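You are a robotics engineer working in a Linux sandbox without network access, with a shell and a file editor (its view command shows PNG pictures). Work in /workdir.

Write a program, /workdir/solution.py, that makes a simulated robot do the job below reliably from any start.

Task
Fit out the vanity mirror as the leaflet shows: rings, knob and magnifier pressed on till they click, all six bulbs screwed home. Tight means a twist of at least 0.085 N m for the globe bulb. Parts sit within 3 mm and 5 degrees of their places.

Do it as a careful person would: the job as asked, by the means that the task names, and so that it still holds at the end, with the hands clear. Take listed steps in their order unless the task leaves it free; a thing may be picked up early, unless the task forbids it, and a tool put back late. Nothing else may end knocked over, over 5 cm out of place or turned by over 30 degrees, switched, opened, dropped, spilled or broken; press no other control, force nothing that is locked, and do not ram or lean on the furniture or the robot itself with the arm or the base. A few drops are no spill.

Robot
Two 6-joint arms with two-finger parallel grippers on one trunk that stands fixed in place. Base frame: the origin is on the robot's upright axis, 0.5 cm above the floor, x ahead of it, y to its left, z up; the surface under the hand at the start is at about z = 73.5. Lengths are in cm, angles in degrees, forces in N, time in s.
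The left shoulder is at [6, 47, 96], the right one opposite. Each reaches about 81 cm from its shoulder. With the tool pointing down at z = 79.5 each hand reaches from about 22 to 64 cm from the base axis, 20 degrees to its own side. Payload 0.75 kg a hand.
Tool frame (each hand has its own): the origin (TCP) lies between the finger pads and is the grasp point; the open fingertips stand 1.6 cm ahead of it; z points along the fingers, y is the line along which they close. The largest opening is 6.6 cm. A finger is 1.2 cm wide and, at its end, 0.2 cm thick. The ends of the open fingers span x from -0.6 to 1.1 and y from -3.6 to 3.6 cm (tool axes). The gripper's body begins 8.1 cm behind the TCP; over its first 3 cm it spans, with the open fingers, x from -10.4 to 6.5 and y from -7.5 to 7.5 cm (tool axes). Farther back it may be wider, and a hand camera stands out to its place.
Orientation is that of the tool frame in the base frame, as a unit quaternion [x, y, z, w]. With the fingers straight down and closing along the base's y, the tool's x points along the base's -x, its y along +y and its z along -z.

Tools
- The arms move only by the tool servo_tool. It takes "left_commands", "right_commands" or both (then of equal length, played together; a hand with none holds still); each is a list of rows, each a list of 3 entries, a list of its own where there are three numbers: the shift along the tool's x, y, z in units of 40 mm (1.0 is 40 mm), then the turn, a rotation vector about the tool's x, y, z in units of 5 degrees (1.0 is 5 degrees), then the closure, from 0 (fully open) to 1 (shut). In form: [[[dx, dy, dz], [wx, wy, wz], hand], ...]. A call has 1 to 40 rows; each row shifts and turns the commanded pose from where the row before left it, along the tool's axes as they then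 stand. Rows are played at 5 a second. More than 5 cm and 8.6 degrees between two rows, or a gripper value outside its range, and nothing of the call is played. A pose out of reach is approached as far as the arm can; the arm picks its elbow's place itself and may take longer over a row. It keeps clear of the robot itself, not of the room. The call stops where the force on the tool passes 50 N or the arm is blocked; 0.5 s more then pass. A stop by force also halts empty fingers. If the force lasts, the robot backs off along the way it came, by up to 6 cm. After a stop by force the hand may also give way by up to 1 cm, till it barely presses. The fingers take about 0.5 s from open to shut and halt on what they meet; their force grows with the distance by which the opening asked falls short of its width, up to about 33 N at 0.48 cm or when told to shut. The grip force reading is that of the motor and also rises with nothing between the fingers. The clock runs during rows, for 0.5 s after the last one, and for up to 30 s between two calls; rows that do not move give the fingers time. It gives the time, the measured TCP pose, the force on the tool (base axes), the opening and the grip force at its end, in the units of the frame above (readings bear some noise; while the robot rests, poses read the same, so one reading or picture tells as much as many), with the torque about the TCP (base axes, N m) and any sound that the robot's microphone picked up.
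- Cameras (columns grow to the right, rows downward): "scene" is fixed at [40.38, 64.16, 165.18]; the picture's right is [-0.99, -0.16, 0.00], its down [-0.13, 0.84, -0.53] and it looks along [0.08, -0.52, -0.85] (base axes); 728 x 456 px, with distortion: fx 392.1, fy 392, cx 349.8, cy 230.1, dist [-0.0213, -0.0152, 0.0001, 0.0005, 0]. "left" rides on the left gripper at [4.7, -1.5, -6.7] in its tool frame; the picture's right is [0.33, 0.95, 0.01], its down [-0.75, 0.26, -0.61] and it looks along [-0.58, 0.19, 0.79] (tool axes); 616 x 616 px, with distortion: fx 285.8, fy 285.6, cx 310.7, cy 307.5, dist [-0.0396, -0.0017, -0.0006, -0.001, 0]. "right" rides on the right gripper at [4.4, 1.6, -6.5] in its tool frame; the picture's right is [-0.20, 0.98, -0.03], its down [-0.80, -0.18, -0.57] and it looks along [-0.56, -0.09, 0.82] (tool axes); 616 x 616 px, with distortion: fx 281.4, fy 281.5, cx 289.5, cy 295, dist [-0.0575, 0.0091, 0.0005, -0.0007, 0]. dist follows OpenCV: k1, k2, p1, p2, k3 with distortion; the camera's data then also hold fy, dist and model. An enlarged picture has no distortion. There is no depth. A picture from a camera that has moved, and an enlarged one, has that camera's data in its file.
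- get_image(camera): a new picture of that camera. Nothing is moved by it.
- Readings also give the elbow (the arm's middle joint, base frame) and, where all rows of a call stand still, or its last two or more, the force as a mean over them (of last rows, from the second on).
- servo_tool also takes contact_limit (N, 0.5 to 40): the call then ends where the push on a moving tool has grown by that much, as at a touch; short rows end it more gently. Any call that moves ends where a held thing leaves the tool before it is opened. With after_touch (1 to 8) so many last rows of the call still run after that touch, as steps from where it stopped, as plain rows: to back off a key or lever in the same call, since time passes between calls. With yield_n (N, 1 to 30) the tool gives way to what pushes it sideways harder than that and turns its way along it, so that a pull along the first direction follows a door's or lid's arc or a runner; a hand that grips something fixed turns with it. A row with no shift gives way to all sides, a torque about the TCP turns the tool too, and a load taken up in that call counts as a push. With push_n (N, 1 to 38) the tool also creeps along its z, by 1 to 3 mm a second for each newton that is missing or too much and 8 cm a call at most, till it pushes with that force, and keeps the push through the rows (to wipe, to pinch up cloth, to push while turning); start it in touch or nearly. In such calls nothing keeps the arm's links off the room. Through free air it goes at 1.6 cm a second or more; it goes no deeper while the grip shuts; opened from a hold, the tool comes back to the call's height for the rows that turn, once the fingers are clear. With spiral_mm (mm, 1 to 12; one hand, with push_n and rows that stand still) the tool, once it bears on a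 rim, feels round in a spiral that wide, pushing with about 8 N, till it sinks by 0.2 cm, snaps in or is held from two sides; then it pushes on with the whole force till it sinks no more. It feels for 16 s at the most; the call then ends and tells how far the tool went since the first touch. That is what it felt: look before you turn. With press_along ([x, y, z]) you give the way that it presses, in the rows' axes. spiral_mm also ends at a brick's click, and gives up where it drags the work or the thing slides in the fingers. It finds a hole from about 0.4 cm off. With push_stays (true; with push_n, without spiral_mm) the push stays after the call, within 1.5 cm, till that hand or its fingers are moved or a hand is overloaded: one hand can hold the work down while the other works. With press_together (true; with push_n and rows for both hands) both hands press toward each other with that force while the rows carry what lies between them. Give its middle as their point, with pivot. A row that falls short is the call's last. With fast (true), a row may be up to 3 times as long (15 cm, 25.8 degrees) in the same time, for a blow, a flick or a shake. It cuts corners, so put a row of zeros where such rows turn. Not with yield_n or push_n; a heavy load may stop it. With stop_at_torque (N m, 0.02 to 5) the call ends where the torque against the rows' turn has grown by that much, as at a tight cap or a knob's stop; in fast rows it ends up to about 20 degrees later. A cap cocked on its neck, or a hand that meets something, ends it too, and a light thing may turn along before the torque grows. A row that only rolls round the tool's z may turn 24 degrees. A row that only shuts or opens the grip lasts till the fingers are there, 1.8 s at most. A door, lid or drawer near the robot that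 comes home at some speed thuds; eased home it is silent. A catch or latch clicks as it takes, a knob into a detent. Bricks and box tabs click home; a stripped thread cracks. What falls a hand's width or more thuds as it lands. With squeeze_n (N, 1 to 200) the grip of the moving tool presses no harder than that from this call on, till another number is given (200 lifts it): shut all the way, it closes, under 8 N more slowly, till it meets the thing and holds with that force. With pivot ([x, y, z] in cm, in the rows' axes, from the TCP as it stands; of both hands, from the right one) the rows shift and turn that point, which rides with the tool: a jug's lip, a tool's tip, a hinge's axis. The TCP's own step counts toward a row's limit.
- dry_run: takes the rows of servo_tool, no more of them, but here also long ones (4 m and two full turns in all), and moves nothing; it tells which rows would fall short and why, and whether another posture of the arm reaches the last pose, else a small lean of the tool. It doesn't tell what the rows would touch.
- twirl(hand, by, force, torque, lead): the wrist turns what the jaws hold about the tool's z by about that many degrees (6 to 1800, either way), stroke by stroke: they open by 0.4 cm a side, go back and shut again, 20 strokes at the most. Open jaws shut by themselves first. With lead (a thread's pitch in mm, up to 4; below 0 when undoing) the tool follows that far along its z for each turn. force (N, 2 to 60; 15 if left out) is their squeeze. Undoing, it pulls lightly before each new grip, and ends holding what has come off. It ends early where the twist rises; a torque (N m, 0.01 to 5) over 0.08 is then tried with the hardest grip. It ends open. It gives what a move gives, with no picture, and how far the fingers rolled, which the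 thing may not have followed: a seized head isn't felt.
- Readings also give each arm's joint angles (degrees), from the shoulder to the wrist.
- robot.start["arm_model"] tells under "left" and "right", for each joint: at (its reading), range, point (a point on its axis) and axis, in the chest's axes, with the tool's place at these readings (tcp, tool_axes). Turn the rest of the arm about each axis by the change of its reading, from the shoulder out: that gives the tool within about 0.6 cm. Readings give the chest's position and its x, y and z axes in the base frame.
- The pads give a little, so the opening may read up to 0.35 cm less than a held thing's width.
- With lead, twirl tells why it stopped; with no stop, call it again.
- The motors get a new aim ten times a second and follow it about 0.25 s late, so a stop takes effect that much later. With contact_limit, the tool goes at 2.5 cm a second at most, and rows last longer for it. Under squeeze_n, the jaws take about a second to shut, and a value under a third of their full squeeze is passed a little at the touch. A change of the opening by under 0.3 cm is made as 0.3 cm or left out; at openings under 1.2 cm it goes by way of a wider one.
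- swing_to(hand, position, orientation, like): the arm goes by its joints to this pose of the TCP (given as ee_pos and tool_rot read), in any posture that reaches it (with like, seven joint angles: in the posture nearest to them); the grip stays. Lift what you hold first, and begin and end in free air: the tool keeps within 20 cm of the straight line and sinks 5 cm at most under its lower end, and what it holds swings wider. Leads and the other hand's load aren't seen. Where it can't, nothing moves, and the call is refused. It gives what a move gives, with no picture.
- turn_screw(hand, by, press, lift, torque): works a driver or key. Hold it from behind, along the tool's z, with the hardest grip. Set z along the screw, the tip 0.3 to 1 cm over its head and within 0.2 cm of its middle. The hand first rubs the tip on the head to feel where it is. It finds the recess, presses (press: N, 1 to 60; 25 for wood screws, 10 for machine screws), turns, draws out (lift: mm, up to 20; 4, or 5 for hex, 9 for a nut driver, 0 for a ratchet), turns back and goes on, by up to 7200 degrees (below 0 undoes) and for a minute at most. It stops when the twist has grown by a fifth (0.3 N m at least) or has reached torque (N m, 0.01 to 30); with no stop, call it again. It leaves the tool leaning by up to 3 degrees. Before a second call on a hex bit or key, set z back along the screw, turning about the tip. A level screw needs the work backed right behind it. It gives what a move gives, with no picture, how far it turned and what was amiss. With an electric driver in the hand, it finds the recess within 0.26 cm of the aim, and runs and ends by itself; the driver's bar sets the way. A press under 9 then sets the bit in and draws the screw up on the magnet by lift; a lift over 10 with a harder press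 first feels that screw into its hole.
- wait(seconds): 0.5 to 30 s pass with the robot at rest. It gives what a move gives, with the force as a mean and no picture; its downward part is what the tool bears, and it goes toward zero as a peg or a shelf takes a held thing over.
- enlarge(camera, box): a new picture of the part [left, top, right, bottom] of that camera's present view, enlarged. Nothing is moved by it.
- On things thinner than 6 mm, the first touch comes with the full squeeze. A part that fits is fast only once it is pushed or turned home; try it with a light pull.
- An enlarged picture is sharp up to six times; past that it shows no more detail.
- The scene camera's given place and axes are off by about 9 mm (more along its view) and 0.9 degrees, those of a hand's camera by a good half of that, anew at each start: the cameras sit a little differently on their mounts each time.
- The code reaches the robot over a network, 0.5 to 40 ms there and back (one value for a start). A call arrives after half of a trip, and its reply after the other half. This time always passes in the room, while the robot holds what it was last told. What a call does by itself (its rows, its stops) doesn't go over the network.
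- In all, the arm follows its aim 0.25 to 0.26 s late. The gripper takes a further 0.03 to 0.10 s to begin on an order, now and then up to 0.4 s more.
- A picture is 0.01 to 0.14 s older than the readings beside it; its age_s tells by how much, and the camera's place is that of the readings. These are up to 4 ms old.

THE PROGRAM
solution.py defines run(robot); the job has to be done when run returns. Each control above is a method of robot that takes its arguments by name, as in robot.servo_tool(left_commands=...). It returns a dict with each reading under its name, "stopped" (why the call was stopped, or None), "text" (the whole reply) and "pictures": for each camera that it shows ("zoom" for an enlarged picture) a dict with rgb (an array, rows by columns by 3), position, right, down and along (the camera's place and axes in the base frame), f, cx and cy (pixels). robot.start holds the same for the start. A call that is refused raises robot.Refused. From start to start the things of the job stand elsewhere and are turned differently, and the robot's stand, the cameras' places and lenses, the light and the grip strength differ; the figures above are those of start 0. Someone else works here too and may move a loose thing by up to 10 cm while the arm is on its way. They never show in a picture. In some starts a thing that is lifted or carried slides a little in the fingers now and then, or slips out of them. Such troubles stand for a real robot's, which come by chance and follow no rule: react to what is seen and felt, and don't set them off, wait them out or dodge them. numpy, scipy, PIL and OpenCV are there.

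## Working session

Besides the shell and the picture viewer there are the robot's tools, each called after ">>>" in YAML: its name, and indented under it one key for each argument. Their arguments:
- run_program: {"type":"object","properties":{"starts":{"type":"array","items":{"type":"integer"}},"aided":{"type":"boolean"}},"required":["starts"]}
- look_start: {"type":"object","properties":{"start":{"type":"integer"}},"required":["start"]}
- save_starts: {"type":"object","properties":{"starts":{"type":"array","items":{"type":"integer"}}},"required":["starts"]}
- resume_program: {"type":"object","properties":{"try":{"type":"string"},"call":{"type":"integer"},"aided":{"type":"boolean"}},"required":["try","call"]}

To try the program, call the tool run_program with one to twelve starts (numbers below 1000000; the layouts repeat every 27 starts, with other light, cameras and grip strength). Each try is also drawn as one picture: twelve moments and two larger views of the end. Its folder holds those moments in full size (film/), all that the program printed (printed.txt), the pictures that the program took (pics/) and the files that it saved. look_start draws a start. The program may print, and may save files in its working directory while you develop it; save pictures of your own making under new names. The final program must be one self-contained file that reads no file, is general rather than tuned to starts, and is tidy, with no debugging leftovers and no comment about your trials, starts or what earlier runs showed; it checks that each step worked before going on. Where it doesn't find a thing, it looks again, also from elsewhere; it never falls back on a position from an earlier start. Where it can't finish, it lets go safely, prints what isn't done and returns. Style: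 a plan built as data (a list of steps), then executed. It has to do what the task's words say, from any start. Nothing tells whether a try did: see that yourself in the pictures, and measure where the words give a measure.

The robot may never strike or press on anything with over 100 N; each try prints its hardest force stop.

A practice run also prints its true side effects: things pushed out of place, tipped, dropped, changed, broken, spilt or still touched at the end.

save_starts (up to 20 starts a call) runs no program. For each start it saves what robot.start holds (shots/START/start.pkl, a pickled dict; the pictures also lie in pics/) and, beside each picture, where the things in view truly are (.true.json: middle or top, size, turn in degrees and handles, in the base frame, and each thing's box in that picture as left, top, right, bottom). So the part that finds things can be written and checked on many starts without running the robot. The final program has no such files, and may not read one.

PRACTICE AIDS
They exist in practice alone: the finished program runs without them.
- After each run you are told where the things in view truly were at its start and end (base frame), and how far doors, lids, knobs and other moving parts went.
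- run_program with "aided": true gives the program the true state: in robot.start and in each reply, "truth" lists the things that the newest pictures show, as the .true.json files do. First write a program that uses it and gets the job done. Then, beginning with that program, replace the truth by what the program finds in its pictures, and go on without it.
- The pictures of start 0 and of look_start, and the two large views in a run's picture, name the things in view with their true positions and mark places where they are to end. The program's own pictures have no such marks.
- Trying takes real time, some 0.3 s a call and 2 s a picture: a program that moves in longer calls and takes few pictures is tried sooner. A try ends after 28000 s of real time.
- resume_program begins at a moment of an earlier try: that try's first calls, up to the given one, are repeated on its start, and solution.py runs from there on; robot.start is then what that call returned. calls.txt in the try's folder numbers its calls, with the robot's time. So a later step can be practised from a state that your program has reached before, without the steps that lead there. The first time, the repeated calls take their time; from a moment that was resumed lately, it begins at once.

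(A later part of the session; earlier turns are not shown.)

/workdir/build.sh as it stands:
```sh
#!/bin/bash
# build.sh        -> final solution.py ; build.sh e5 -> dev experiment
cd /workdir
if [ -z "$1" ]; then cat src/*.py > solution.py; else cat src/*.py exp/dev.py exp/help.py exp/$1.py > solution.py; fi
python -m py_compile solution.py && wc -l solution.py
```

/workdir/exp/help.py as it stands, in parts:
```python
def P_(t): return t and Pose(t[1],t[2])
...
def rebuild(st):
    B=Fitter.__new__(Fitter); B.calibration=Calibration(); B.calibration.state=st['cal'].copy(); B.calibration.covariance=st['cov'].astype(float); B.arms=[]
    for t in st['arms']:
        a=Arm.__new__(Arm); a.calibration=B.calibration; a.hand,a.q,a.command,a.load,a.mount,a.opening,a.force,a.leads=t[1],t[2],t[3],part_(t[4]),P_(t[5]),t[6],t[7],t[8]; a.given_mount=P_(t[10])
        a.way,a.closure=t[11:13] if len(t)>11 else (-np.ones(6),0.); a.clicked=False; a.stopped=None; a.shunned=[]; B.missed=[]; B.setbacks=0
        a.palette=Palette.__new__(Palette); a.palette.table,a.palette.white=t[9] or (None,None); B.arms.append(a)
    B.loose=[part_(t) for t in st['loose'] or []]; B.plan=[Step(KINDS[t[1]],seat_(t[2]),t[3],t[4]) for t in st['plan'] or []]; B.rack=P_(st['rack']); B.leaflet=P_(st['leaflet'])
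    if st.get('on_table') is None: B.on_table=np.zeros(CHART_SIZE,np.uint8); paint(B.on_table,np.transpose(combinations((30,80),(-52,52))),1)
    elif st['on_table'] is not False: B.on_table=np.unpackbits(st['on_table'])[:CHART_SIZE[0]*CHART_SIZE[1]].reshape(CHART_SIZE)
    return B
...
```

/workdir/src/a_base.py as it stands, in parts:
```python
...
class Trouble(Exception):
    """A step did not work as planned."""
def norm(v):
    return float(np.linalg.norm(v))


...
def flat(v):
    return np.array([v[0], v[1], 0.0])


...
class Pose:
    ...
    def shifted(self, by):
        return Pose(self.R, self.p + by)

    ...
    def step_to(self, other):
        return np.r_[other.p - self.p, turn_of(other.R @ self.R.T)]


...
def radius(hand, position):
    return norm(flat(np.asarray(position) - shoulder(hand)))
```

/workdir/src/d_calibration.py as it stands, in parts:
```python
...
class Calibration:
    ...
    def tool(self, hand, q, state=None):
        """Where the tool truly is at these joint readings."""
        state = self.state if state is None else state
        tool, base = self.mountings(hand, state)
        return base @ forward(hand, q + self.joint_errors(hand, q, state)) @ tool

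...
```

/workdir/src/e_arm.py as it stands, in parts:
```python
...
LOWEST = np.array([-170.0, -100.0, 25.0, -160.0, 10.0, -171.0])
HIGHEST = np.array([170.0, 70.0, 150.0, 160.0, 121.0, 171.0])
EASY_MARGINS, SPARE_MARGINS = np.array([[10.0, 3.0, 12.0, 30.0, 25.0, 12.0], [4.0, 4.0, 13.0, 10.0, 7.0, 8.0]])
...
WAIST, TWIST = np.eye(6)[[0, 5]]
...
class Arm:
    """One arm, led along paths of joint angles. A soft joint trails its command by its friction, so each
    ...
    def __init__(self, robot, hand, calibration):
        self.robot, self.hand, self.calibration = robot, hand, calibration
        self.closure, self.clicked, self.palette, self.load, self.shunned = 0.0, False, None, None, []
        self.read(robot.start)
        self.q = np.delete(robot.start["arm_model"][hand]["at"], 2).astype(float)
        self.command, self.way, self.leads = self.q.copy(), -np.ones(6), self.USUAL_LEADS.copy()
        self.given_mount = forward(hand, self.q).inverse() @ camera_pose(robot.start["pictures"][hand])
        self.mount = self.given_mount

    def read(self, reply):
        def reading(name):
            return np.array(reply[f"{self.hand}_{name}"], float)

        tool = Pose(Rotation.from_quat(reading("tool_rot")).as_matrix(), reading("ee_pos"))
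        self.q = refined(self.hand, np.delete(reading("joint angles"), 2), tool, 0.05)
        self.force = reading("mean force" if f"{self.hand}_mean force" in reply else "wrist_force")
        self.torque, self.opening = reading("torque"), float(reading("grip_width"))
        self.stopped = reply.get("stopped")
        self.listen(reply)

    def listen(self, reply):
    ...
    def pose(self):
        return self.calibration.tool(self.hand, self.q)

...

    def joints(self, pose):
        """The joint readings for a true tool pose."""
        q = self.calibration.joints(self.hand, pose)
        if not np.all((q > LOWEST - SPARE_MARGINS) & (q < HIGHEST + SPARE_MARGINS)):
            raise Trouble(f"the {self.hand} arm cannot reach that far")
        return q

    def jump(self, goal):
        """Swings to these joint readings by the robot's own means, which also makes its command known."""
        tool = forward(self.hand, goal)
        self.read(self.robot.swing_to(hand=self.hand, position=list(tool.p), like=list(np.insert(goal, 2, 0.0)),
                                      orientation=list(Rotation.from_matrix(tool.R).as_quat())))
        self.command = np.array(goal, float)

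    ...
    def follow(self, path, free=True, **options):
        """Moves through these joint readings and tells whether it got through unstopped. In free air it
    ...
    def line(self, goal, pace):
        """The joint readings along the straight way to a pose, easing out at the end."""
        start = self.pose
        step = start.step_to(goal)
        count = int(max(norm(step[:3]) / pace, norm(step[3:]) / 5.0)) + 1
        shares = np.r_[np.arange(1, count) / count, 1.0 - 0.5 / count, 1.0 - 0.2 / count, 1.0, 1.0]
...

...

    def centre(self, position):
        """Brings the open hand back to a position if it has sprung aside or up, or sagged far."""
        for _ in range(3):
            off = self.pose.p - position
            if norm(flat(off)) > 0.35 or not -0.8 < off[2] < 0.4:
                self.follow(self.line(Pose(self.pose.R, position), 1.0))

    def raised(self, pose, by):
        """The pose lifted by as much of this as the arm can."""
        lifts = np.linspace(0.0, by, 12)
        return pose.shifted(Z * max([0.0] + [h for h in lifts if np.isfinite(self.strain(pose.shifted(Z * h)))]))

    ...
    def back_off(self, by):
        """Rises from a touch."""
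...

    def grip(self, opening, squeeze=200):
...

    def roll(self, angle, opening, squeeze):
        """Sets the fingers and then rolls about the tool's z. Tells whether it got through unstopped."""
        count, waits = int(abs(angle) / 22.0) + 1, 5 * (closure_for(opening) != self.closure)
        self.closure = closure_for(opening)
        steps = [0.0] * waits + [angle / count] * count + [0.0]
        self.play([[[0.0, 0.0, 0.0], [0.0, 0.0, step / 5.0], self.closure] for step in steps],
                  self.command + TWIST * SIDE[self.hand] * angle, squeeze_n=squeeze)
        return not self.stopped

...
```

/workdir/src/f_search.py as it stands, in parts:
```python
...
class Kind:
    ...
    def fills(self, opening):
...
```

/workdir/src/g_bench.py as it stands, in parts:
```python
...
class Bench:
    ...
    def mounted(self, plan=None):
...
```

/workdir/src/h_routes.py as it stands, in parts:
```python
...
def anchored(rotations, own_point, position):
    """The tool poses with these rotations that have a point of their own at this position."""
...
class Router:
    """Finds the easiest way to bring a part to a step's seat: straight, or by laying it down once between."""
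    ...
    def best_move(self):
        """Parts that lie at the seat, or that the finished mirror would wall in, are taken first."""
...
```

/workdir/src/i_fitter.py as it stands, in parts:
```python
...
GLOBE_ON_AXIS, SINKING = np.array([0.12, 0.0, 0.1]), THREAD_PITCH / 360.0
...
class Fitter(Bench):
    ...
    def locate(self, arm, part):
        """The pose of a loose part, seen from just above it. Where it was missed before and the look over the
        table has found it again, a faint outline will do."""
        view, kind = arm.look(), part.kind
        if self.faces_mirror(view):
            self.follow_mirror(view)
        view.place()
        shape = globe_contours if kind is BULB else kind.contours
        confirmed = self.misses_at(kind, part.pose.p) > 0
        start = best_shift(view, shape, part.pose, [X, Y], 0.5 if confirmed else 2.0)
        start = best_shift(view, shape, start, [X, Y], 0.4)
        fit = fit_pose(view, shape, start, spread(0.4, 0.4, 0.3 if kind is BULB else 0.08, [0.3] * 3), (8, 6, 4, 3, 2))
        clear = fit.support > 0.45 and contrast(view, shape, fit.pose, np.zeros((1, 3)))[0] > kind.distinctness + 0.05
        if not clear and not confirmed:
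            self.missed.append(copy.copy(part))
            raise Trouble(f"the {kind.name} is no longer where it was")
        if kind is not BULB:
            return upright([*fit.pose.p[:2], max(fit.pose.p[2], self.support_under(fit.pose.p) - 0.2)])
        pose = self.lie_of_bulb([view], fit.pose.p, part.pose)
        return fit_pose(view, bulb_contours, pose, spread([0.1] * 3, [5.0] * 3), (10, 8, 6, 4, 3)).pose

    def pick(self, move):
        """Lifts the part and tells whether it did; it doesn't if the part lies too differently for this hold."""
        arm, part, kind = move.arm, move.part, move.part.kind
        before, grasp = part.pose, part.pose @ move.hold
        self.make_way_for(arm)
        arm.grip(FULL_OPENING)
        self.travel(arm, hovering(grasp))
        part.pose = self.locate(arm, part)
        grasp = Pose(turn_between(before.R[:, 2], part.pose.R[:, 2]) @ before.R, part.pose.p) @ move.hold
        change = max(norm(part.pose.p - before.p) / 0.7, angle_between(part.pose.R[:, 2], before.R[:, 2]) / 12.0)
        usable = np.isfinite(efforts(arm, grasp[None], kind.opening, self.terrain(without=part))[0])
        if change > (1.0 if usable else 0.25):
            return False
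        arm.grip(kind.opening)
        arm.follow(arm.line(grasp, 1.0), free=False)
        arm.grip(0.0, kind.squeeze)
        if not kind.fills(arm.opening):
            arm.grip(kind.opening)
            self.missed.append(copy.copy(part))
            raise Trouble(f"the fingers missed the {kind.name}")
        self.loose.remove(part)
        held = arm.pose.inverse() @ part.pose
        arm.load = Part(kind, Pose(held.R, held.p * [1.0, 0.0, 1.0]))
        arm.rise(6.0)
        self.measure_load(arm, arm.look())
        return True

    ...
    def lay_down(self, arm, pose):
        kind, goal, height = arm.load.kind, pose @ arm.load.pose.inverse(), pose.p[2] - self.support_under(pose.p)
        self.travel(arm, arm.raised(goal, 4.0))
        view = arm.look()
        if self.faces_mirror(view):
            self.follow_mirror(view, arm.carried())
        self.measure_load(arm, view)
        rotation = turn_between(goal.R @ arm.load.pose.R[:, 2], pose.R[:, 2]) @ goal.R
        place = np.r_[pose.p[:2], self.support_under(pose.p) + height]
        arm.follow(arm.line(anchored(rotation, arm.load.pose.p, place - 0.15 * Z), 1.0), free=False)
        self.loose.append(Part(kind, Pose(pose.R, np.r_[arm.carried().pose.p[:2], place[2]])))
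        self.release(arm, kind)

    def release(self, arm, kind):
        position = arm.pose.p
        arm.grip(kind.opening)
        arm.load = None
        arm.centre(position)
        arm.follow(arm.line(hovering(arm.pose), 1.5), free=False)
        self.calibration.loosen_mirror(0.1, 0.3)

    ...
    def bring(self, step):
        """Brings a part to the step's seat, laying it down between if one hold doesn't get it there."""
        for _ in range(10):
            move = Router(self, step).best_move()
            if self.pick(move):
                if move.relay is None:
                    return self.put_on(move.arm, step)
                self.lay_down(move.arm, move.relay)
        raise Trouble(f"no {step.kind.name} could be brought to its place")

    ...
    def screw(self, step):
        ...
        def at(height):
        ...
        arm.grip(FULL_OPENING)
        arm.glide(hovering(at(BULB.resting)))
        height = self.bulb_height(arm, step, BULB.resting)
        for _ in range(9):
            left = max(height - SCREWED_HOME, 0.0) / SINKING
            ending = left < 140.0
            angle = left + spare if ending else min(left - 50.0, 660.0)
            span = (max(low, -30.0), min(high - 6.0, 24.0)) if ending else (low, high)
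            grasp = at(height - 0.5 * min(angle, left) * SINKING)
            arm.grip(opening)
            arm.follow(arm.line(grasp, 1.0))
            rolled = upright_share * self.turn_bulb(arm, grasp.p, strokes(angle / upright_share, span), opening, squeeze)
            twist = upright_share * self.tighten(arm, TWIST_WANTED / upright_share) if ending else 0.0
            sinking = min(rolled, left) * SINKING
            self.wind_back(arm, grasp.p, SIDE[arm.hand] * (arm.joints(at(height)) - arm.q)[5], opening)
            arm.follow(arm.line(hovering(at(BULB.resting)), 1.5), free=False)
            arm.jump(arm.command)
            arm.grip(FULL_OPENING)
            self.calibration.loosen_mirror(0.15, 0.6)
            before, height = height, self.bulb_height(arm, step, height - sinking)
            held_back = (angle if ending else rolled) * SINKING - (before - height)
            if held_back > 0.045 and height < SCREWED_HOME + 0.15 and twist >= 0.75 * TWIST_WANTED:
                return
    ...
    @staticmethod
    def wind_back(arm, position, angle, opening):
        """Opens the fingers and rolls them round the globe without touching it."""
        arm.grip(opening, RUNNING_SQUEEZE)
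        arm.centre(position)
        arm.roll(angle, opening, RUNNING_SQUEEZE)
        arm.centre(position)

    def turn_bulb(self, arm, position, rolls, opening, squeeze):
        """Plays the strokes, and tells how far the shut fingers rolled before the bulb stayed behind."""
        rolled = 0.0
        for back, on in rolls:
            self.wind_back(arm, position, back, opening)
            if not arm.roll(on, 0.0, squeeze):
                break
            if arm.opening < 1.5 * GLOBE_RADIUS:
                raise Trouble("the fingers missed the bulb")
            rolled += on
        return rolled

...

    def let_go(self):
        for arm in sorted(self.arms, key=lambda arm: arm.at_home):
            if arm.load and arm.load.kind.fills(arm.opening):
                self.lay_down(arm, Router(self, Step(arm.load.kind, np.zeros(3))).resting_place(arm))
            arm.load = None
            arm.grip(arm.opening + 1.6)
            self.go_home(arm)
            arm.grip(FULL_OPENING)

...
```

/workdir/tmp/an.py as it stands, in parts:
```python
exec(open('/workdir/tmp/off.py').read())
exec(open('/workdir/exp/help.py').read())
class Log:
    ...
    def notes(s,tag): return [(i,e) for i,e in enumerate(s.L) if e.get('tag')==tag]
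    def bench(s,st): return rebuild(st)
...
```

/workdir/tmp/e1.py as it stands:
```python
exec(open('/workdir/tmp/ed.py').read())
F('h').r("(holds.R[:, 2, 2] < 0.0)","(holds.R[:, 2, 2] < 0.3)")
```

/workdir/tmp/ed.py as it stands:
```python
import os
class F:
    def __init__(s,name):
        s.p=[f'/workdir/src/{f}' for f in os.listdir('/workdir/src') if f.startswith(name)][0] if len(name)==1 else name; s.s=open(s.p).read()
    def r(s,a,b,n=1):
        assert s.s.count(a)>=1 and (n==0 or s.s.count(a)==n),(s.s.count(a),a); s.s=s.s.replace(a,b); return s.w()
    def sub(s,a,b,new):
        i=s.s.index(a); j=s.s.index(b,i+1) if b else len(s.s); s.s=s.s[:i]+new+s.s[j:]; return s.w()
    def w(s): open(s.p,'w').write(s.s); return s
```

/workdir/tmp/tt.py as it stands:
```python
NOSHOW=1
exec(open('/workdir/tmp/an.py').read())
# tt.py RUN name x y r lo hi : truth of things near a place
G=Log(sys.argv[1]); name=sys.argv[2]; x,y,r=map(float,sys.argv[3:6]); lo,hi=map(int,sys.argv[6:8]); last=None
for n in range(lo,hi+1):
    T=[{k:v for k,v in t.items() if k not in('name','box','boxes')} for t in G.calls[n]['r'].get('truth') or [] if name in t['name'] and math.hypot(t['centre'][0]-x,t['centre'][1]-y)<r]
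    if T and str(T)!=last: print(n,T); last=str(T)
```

```bash
cd /workdir; sed -n 102,131p tmp/tr_372.txt | cut -c1-120; sed -n 209,219p tmp/tr_372.txt | cut -c1-120; python tmp/cl.py 047_start372 294 320 | cut -c1-110; python tmp/tt.py 047_start372 ring 55 3 12 284 350 | cut -c1-330 | tail -8
```

```text
285 move 4.1 left [47.07 -2.56 76.41] lean 38  
293  mirror True 0.80 251 [-0.01  0.02 -0.   -0.14]
293  locate 0.96 [-0.02  0.03 -0.    0.    0.   90.  ]
297   recover
      316 None thud, thud
      318 None thud
347  mirror True 0.97 494 [ 0.01 -0.01 -0.    0.14]
347  mirror True 1.00 473 [-0.01 -0.01 -0.   -0.02]
347  mirror True 0.96 509 [ 0.01 -0.01 -0.    0.01]
347  mirror True 0.98 487 [ 0.    0.01  0.   -0.  ]
347  mirror True 0.96 501 [-0. -0. -0.  0.]
347  mirror True 0.97 332 [-0.   -0.01 -0.   -0.02]
347 == ring [11.6  9. ] t 514
347 move 10.4 right [ 34.5  -39.5   73.81] lean 15 relay [50.44 -3.1  76.41]
352  locate 1.00 [0.38 0.17 0.03 0.   0.   0.  ]
357  load 0.97 129 [ 0.03 -0.   -0.01  0.11 -0.13  0.02] w3.68
357   lay_down
361  load 0.94 127 [ 0.01  0.01 -0.02 -0.15  0.57  0.  ] w3.68
364 move 4.1 left [50.41 -2.99 76.41] lean 38  
372  mirror True 0.87 253 [ 0.   -0.04  0.   -0.  ]
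372  locate 0.95 [-0.02 -0.06 -0.01  0.    0.   90.  ]
377  load 0.98 138 [-0.11  0.   -0.04  0.05 -0.06 -0.04] w3.54
377   put_on
381  mirror True 0.97 293 [-0.03  0.04 -0.01  0.01]
381  load 0.98 137 [ 0.   -0.    0.    0.01  0.02  0.01] w3.54
384  mirror True 0.96 249 [ 0.   -0.   -0.   -0.03]
384  load 0.98 137 [-0.   -0.    0.    0.02 -0.07 -0.04] w3.54
      386 stopped in row 3 (left hand): it sank and bears again, or is held from two sides; the commanded pose is now th
387  mirror True 0.97 62 [ 0.06 -0.01  0.01 -0.12]
387  load 0.75 105 [ 0.02 -0.01 -0.04 -0.06  0.95  0.04] w3.54
665 == ring [-11.6   9. ] t 943
665 move 4.3 left [61.5   7.5  76.42] lean 30  
670  locate 0.81 [ 1.97 -1.87  0.03  0.    0.    0.  ]
670 move 9.4 left [63.47  5.63 76.46] lean 38  
675  locate 0.79 [-0.01 -0.02 -0.03  0.    0.    0.  ]
680  load 0.83 116 [-0.02 -0.    0.02 -0.14 -4.96  0.14] w3.65
680   put_on
      682 stopped in row 3 (left hand): the force on the tool passed its limit at 50 N (the readings are from after the 
682 !travel the left arm was stopped: stopped in row 3 (left h
682   recover
682   lay_down
294 servo l 3 roll 0 at [-3.15  1.15  5.24] F [ 4. -3. -3.] Tz -0.01 w 5.00 g 0  
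295 servo l 7 roll -1 at [-3.24 -1.27  2.85] F [ 1. -1.  2.] Tz -0.06 w 5.00 g 0  
296 servo l 3 roll 0 at [-3.21 -1.31  2.91] F [ 2. -1.  2.] Tz -0.03 w 0.00 g 25  
297 servo l 3 roll 0 at [-3.25 -1.31  2.95] F [-3.  3.  4.] Tz -0.00 w 1.67 g 0  
298 servo l 3 roll 0 at [-3.26 -1.33  2.96] F [-3.  4.  4.] Tz -0.02 w 1.67 g 0  
299 servo l 4 roll 1 at [-3.31 -1.18  4.61] F [ 9. -7. -4.] Tz -0.03 w 1.67 g 0  
300 servo l 18 roll -99 at [-16.27  47.41  22.39] F [ 7. -1.  0.] Tz 0.00 w 1.68 g 0  
301 swing l 0 roll 0 at [-16.38  47.51  22.4 ] F [ 5.  1. -1.] Tz 0.00 w 1.68 g 0  
302 servo l 4 roll 0 at [-16.45  47.4   22.36] F [ 0. -0.  2.] Tz -0.02 w 1.68 g 0  
303 servo l 3 roll 0 at [-16.51  47.3   22.13] F [-0.  0.  1.] Tz 0.01 w 1.69 g 0  
304 servo r 3 roll 0 at [ -1.9  -45.44  21.78] F [1. 0. 3.] Tz -0.03 w 6.58 g 0  
305 servo r 3 roll 0 at [ -1.9  -45.44  21.78] F [1. 0. 3.] Tz 0.02 w 6.58 g 0  
306 servo l 10 roll 44 at [-36.33  31.56  24.66] F [ 4. -3.  1.] Tz 0.02 w 1.69 g 0  
307 pic ([50.8, -2.2, 75.8], -9.0)
308 servo l 11 roll -50 at [-34.73  48.    24.55] F [ 0. -0. -0.] Tz -0.04 w 1.69 g 0  
309 pic ([50.8, -2.2, 75.8], -9.0)
310 servo l 5 roll 10 at [-26.14  46.1   22.51] F [-4. -1. -2.] Tz 0.02 w 1.69 g 0  
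311 pic ([50.8, -2.2, 75.8], -9.0)
312 servo l 6 roll 30 at [-27.41  33.22  22.48] F [-3.  2. -1.] Tz 0.04 w 1.69 g 0  
313 pic ([50.8, -2.2, 75.8], -9.0)
314 servo l 7 roll 30 at [-34.66  22.22  22.45] F [ 1. -1.  2.] Tz 0.00 w 1.69 g 0  
315 pic ([50.8, -2.2, 75.8], -9.0)
316 servo l 13 roll -0 at [-19.11   1.74  21.43] F [-4.  7. -2.] Tz 0.02 w 6.59 g 0 thud, thud 
317 pic ([50.8, -2.2, 75.8], -9.0)
318 servo l 6 roll -15 at [-9.58 11.34 21.26] F [-7.  7. -2.] Tz 0.01 w 6.59 g 0 thud 
319 pic ([50.8, -2.2, 75.8], -9.0)
320 servo l 6 roll -15 at [-3.16 23.1  21.34] F [-2.  2. -0.] Tz -0.02 w 6.59 g 0  
293 [{'centre': [62.4, -3.4, 77.0], 'size': [3.8, 3.6, 1.3], 'yaw': -111.0, 'tilt': 0, 'foot_top_z': [76.3, 77.6]}, {'centre': [47.2, -3.1, 77.0], 'size': [3.8, 3.6, 1.3], 'yaw': 5.0, 'tilt': 0, 'foot_top_z': [76.3, 77.6]}]
307 [{'centre': [62.4, -3.4, 77.0], 'size': [3.8, 3.6, 1.3], 'yaw': -111.0, 'tilt': 0, 'foot_top_z': [76.3, 77.6]}]
```

```bash
cd /workdir; cat > tmp/pk.py <<'E'
NOSHOW=1
exec(open('/workdir/tmp/an.py').read())
rows=[]
for d in sorted(sum((glob.glob(f'/workdir/runs/{r}_*') for r in sys.argv[1:]),[])):
    try: G=Log(d)
    except Exception as e: continue
    for i,e in G.notes('<locate'):
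        seg=[]
        for x in G.L[i:]:
            if x.get('tag') in('<pick','!pick'): break
            seg.append(x)
        shut=next((x for x in seg if x['call']=='servo_tool' and list(x['kw'].values())[0][-1][2]==1.0),None)
        if not shut: continue
        ln=[x for x in seg if x.get('tag')=='>line'][0]; fo=[x for x in seg if x.get('tag')=='<follow' and x['n']<shut['n']][-1]
        B=G.bench(e['state']); t=fo['args'][0]; P=B.calibration.tool(t[1],t[2]); goal=P_(ln['args'][1]); off=P.p-goal.p
        rows.append((e['args'][2][1]=='bulb',t[1]=='left',radius(t[1],P.p),*off,norm(off[:2])))
        if abs(off[2])>.45 or norm(off[:2])>.45: print(d[-12:],fo['n'],e['args'][2][1][:4],t[1][0],round(radius(t[1],P.p)),off,(t[3]-t[2])[1:3],(t[2]-B.calibration.joints(t[1],goal))[1:3],t[11][1:3],shut['r'][t[1]+'_grip_width'])
R=np.array(rows)
for b in(0,1):
    for l in(0,1):
        m=(R[:,0]==b)&(R[:,1]==l); print(b,l,m.sum(),np.percentile(R[m,5],[1,10,50,90,99]),np.percentile(R[m,6],[50,90,99]))
E
python tmp/pk.py 038 046 047 | tail -32
```

```text
038_start304 409 bulb l 62 [-0.23  0.23 -0.46] [-0.13 -1.2 ] [-0.48  1.9 ] [ 1. -1.] 3.58
038_start325 254 ring r 56 [0.18 0.02 0.47] [-0.29  0.21] [-0.39 -0.18] [1. 1.] 3.6
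038_start325 906 bulb l 58 [ 0.42 -0.16  0.54] [-0.38 -0.15] [-0.28 -0.5 ] [ 1. -1.] 3.74
038_start332 845 bulb l 25 [ 0.47  0.02 -0.01] [-0.1   0.12] [ 0.17 -0.61] [1. 1.] 3.69
038_start339 211 ring r 59 [0.36 0.33 0.44] [-0.42 -0.45] [-0.03 -0.74] [ 1. -1.] 3.6
038_start339 1126 bulb l 43 [-0.36  0.4  -0.28] [-0.23 -0.81] [0.01 0.76] [ 1. -1.] 3.39
038_start345 230 ring l 65 [ 0.21 -0.06  0.47] [-0.54 -0.42] [-0.4  -0.16] [ 1. -1.] 3.5
038_start348 868 bulb l 47 [ 0.5  -0.06  0.42] [-0.39  0.16] [-0.27 -0.72] [1. 1.] 3.65
038_start350 482 bulb l 56 [ 0.26 -0.18  0.74] [-0.17 -1.08] [-0.95  0.32] [ 1. -1.] 3.69
046_start353 135 ring r 54 [-0.45 -0.1  -0.3 ] [-0.09 -1.33] [-0.17  0.98] [ 1. -1.] 3.57
046_start356 309 ring l 63 [0.05 0.   0.83] [-0.08 -1.64] [-1.44  1.26] [ 1. -1.] 3.28
046_start357 260 ring l 61 [ 0.13 -0.33  0.47] [-0.83  0.07] [ 0.41 -1.73] [ 1. -1.] 3.64
046_start357 565 bulb l 59 [-0.05 -0.12  0.66] [-0.14 -1.11] [-1.08  0.94] [ 1. -1.] 3.82
046_start358 657 bulb l 41 [-0.44  0.14 -0.31] [-0.16 -0.65] [0.23 0.42] [ 1. -1.] 3.69
047_start364 262 ring l 62 [-0.03 -0.22  0.49] [-0.2  -1.28] [-0.31 -0.28] [ 1. -1.] 3.61
047_start365 364 ring r 46 [-0.45  0.19 -0.31] [-0.12 -0.64] [0.21 0.26] [ 1. -1.] 3.53
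047_start365 487 bulb r 63 [-0.61  0.31 -0.02] [-0.32 -0.36] [-0.2   0.38] [ 1. -1.] 3.65
047_start365 748 bulb l 39 [-0.7   0.33 -0.  ] [ 0.63 -1.07] [-0.98  1.43] [ 1. -1.] 3.69
047_start368 115 magn r 41 [ 0.49 -0.24  0.09] [-0.59  0.47] [ 0.18 -0.7 ] [1. 1.] 5.14
047_start370 465 bulb r 65 [-0.86  0.49 -0.19] [-0.43 -0.96] [-0.11  0.62] [ 1. -1.] 3.42
047_start372 295 ring l 64 [ 0.13 -0.13  0.75] [-0.68 -0.  ] [-0.9   0.27] [ 1. -1.] 0.0
0 0 290 [-0.27 -0.14  0.02  0.17  0.36] [0.14 0.28 0.46]
0 1 46 [-0.29 -0.26  0.02  0.43  0.79] [0.14 0.31 0.4 ]
1 0 46 [-0.32 -0.16 -0.    0.14  0.33] [0.13 0.29 0.85]
1 1 268 [-0.36 -0.17  0.01  0.15  0.46] [0.13 0.31 0.48]
```

```bash
cd /workdir; cat > tmp/x.py <<'E'
NOSHOW=1
exec(open('/workdir/tmp/an.py').read())
for s in(364,368):
  G=Log(f'047_start{s}')
  for i,e in G.notes('!line'):
    ln=G.L[i-1]; B=G.bench(next(x for x in G.L[i::-1] if x.get('state'))['state']); t=ln['args'][0]; goal=P_(ln['args'][1]); P=B.calibration.tool(t[1],t[2]); st=P.step_to(goal)
    print(s,e['n'],t[2],st,ln['args'][2],B.calibration.joints(t[1],goal),[x['result'][2] for x in G.L[i::-1] if x.get('tag')=='<screwing_pose'][0])
E
python tmp/x.py; grep -n 'move\|==\|recover' tmp/tr_373.txt | cut -c1-90 | sed -n '/bulb/,$p' | head -24
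```

```text
364 715 [40.17 69.42 22.19 -5.19 74.87 -0.46] [ 0.27 -0.29  1.51  0.    0.    0.  ] 1.0 [nan nan nan nan nan nan] [np.float64(-168.0), np.float64(168.0)]
368 886 [36.28 69.27 25.46 -0.83 70.07 39.21] [ 0.27 -0.48  1.72  0.    0.    0.  ] 1.0 [nan nan nan nan nan nan] [np.float64(-48.0), np.float64(48.0)]
148:394 == bulb [-11.6   9. ] t 607
149:394 move 23.8 right [64.12 -4.48 75.59] lean 40 relay [ 43.   -42.    75.69]
151:400 move 27.3 right [64.09 -4.58 75.59] lean 40 relay [ 46.   -45.    75.69]
153:406 move 27.0 right [64.07 -4.55 75.56] lean 40 relay [ 43.   -42.    75.69]
155:412 move 27.3 right [64.07 -4.59 75.59] lean 40 relay [ 46.   -45.    75.69]
157:418 move 27.0 right [64.07 -4.56 75.58] lean 40 relay [ 43.   -42.    75.69]
159:424 move 27.4 right [64.1  -4.6  75.57] lean 40 relay [ 46.   -45.    75.69]
161:430 move 27.1 right [64.08 -4.56 75.56] lean 40 relay [ 43.   -42.    75.69]
163:436 move 27.2 right [64.08 -4.59 75.6 ] lean 40 relay [ 46.   -45.    75.69]
165:442 move 27.1 right [64.09 -4.56 75.57] lean 40 relay [ 43.   -42.    75.69]
167:448 move 27.3 right [64.09 -4.58 75.59] lean 40 relay [ 46.   -45.    75.69]
169:454   recover
178:504 == bulb [-11.6   9. ] t 742
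179:504 move 31.5 right [64.12 -4.49 75.57] lean 40 relay [ 46.  -45.   75.7]
184:522 move 3.5 right [ 46.42 -44.89  75.7 ] lean 38  
206:609 == bulb [-11.6   0.5] t 957
207:609 move 4.5 left [38.16 36.22 75.57] lean 38  
235:747 == bulb [11.6  9. ] t 1223
236:747 move 6.9 left [49.78 35.74 75.58] lean 30  
257:832 == bulb [-11.6  -8. ] t 1385
258:832 move 10.6 left [65.1  33.26 75.6 ] lean 10 relay [43.  39.  75.7]
263:853 move 3.9 left [42.95 38.94 75.7 ] lean 38  
288:979 == bulb [11.6  0.5] t 1676
289:979 move 11.5 left [65.04 21.86 75.6 ] lean 20 relay [55.   48.   75.71]
```

```bash
cd /workdir; cat > tmp/x.py <<'E'
exec(open('/workdir/tmp/ed.py').read())
e=F('e')
e.sub('    def centre(self, position):','    def raised(self','''    def settle(self, goal):
        """Comes straight down to a pose, and aims beyond it where friction keeps the hand too high or aside."""
        beyond = np.zeros(3)
        for _ in range(3):
            self.follow(self.line(goal.shifted(beyond), 1.0), free=False)
            off = self.pose.p - goal.p
            beyond = np.clip(beyond - 0.8 * off, -0.8, 0.8)
            if off[2] < 0.28 and norm(flat(off)) < 0.45 or self.stopped or not self.reaches(goal.shifted(beyond)):
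                break

    def centre(self, posture):
        """Brings the open hand back to its place in a posture if it has sprung aside or up, or sagged far."""
        for _ in range(3):
            way_back = (posture - self.q) * (1.0 - TWIST)
            off = self.pose.p - self.calibration.tool(self.hand, self.q + way_back).p
            if norm(flat(off)) > 0.35 or not -0.8 < off[2] < 0.4:
                self.follow([self.q + share * way_back for share in (0.5, 0.8, 1.0, 1.0)])

''')
e.sub('    def joints(self, pose):','    def jump(self','''    def reaches(self, pose):
        q = self.calibration.joints(self.hand, pose)
        return bool(np.all((q > LOWEST - SPARE_MARGINS) & (q < HIGHEST + SPARE_MARGINS)))

    def joints(self, pose):
        """The joint readings for a true tool pose."""
        if not self.reaches(pose):
            raise Trouble(f"the {self.hand} arm cannot reach that far")
        return self.calibration.joints(self.hand, pose)

''')
e.r('''    def roll(self, angle''','''    def open_to(self, opening):
        """Opens the fingers; if they are caught in a ring, they are drawn out of it first."""
        self.grip(opening)
        if self.opening < 2.2 < opening - 1.0:
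            self.grip(0.0)
            self.back_off(4.0)
            self.grip(opening)

    def roll(self, angle''')
e.r('''self.load, self.shunned = 0.0, False, None, None, []
''','''self.load, self.shunned = 0.0, False, None, None, []
        self.stops_in_a_row = 0
''')
e.r('''        self.stopped = reply.get("stopped")
''','''        self.stopped = reply.get("stopped")
        self.stops_in_a_row = self.stops_in_a_row + 1 if self.stopped else 0
''')
f=F('i')
f.r('''        if not clear and not confirmed:
''','''        mounted = any(norm(flat(other.pose.p - fit.pose.p)) < 1.5 for other in self.mounted() if other.kind is kind)
        if mounted or not clear and not confirmed:
''')
f.r('def pick(self, move):','def pick(self, move, leniency):')
f.r('if change > (1.0 if usable else 0.25):','if change > leniency + (1.0 if usable else 0.25):')
f.r('''        arm.follow(arm.line(grasp, 1.0), free=False)
        arm.grip(0.0, kind.squeeze)
        if not kind.fills(arm.opening):
            arm.grip(kind.opening)
''','''        arm.settle(grasp)
        arm.grip(0.0, kind.squeeze)
        if not kind.fills(arm.opening):
            arm.open_to(kind.opening)
''')
f.r('''arm.follow(arm.line(anchored(rotation, arm.load.pose.p, place - 0.15 * Z), 1.0), free=False)''','''arm.settle(anchored(rotation, arm.load.pose.p, place - 0.1 * Z))''')
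f.r('''        position = arm.pose.p
        arm.grip(kind.opening)
        arm.load = None
        arm.centre(position)
''','''        posture = arm.q
        arm.grip(kind.opening)
        arm.load = None
        arm.centre(posture)
''')
f.r('''        for _ in range(10):
            move = Router(self, step).best_move()
            if self.pick(move):''','''        for leniency in np.linspace(0.0, 1.0, 10) ** 2:
            move = Router(self, step).best_move()
            if self.pick(move, leniency):''')
f.r('''            grasp = at(height - 0.5 * min(angle, left) * SINKING)
            arm.grip(opening)
            arm.follow(arm.line(grasp, 1.0))
            rolled = upright_share * self.turn_bulb(arm, grasp.p,''','''            way_in = arm.line(at(height - 0.5 * min(angle, left) * SINKING), 1.0)
            arm.grip(opening)
            arm.follow(way_in)
            rolled = upright_share * self.turn_bulb(arm, way_in[-1],''')
f.r('self.wind_back(arm, grasp.p,','self.wind_back(arm, way_in[-1],')
f.r('def wind_back(arm, position,','def wind_back(arm, posture,').r('arm.centre(position)','arm.centre(posture)',2)
f.r('def turn_bulb(self, arm, position,','def turn_bulb(self, arm, posture,').r('self.wind_back(arm, position,','self.wind_back(arm, posture,')
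f.r('''    def let_go(self):
''','''    def let_go(self):
        """Lays down what the hands hold, unless it is stuck where it is, and takes them home."""
''')
f.r('if arm.load and arm.load.kind.fills(arm.opening):','if arm.load and arm.load.kind.fills(arm.opening) and arm.stops_in_a_row < 3:')
f.r('''            arm.grip(arm.opening + 1.6)
''','''            arm.open_to(max(arm.opening + 1.6, 3.4))
''')
h=F('/workdir/exp/help.py'); h.r('a.stopped=None;','a.stopped=None; a.stops_in_a_row=0;')
E
python tmp/x.py; ./build.sh empty
```

```text
2189 solution.py
```

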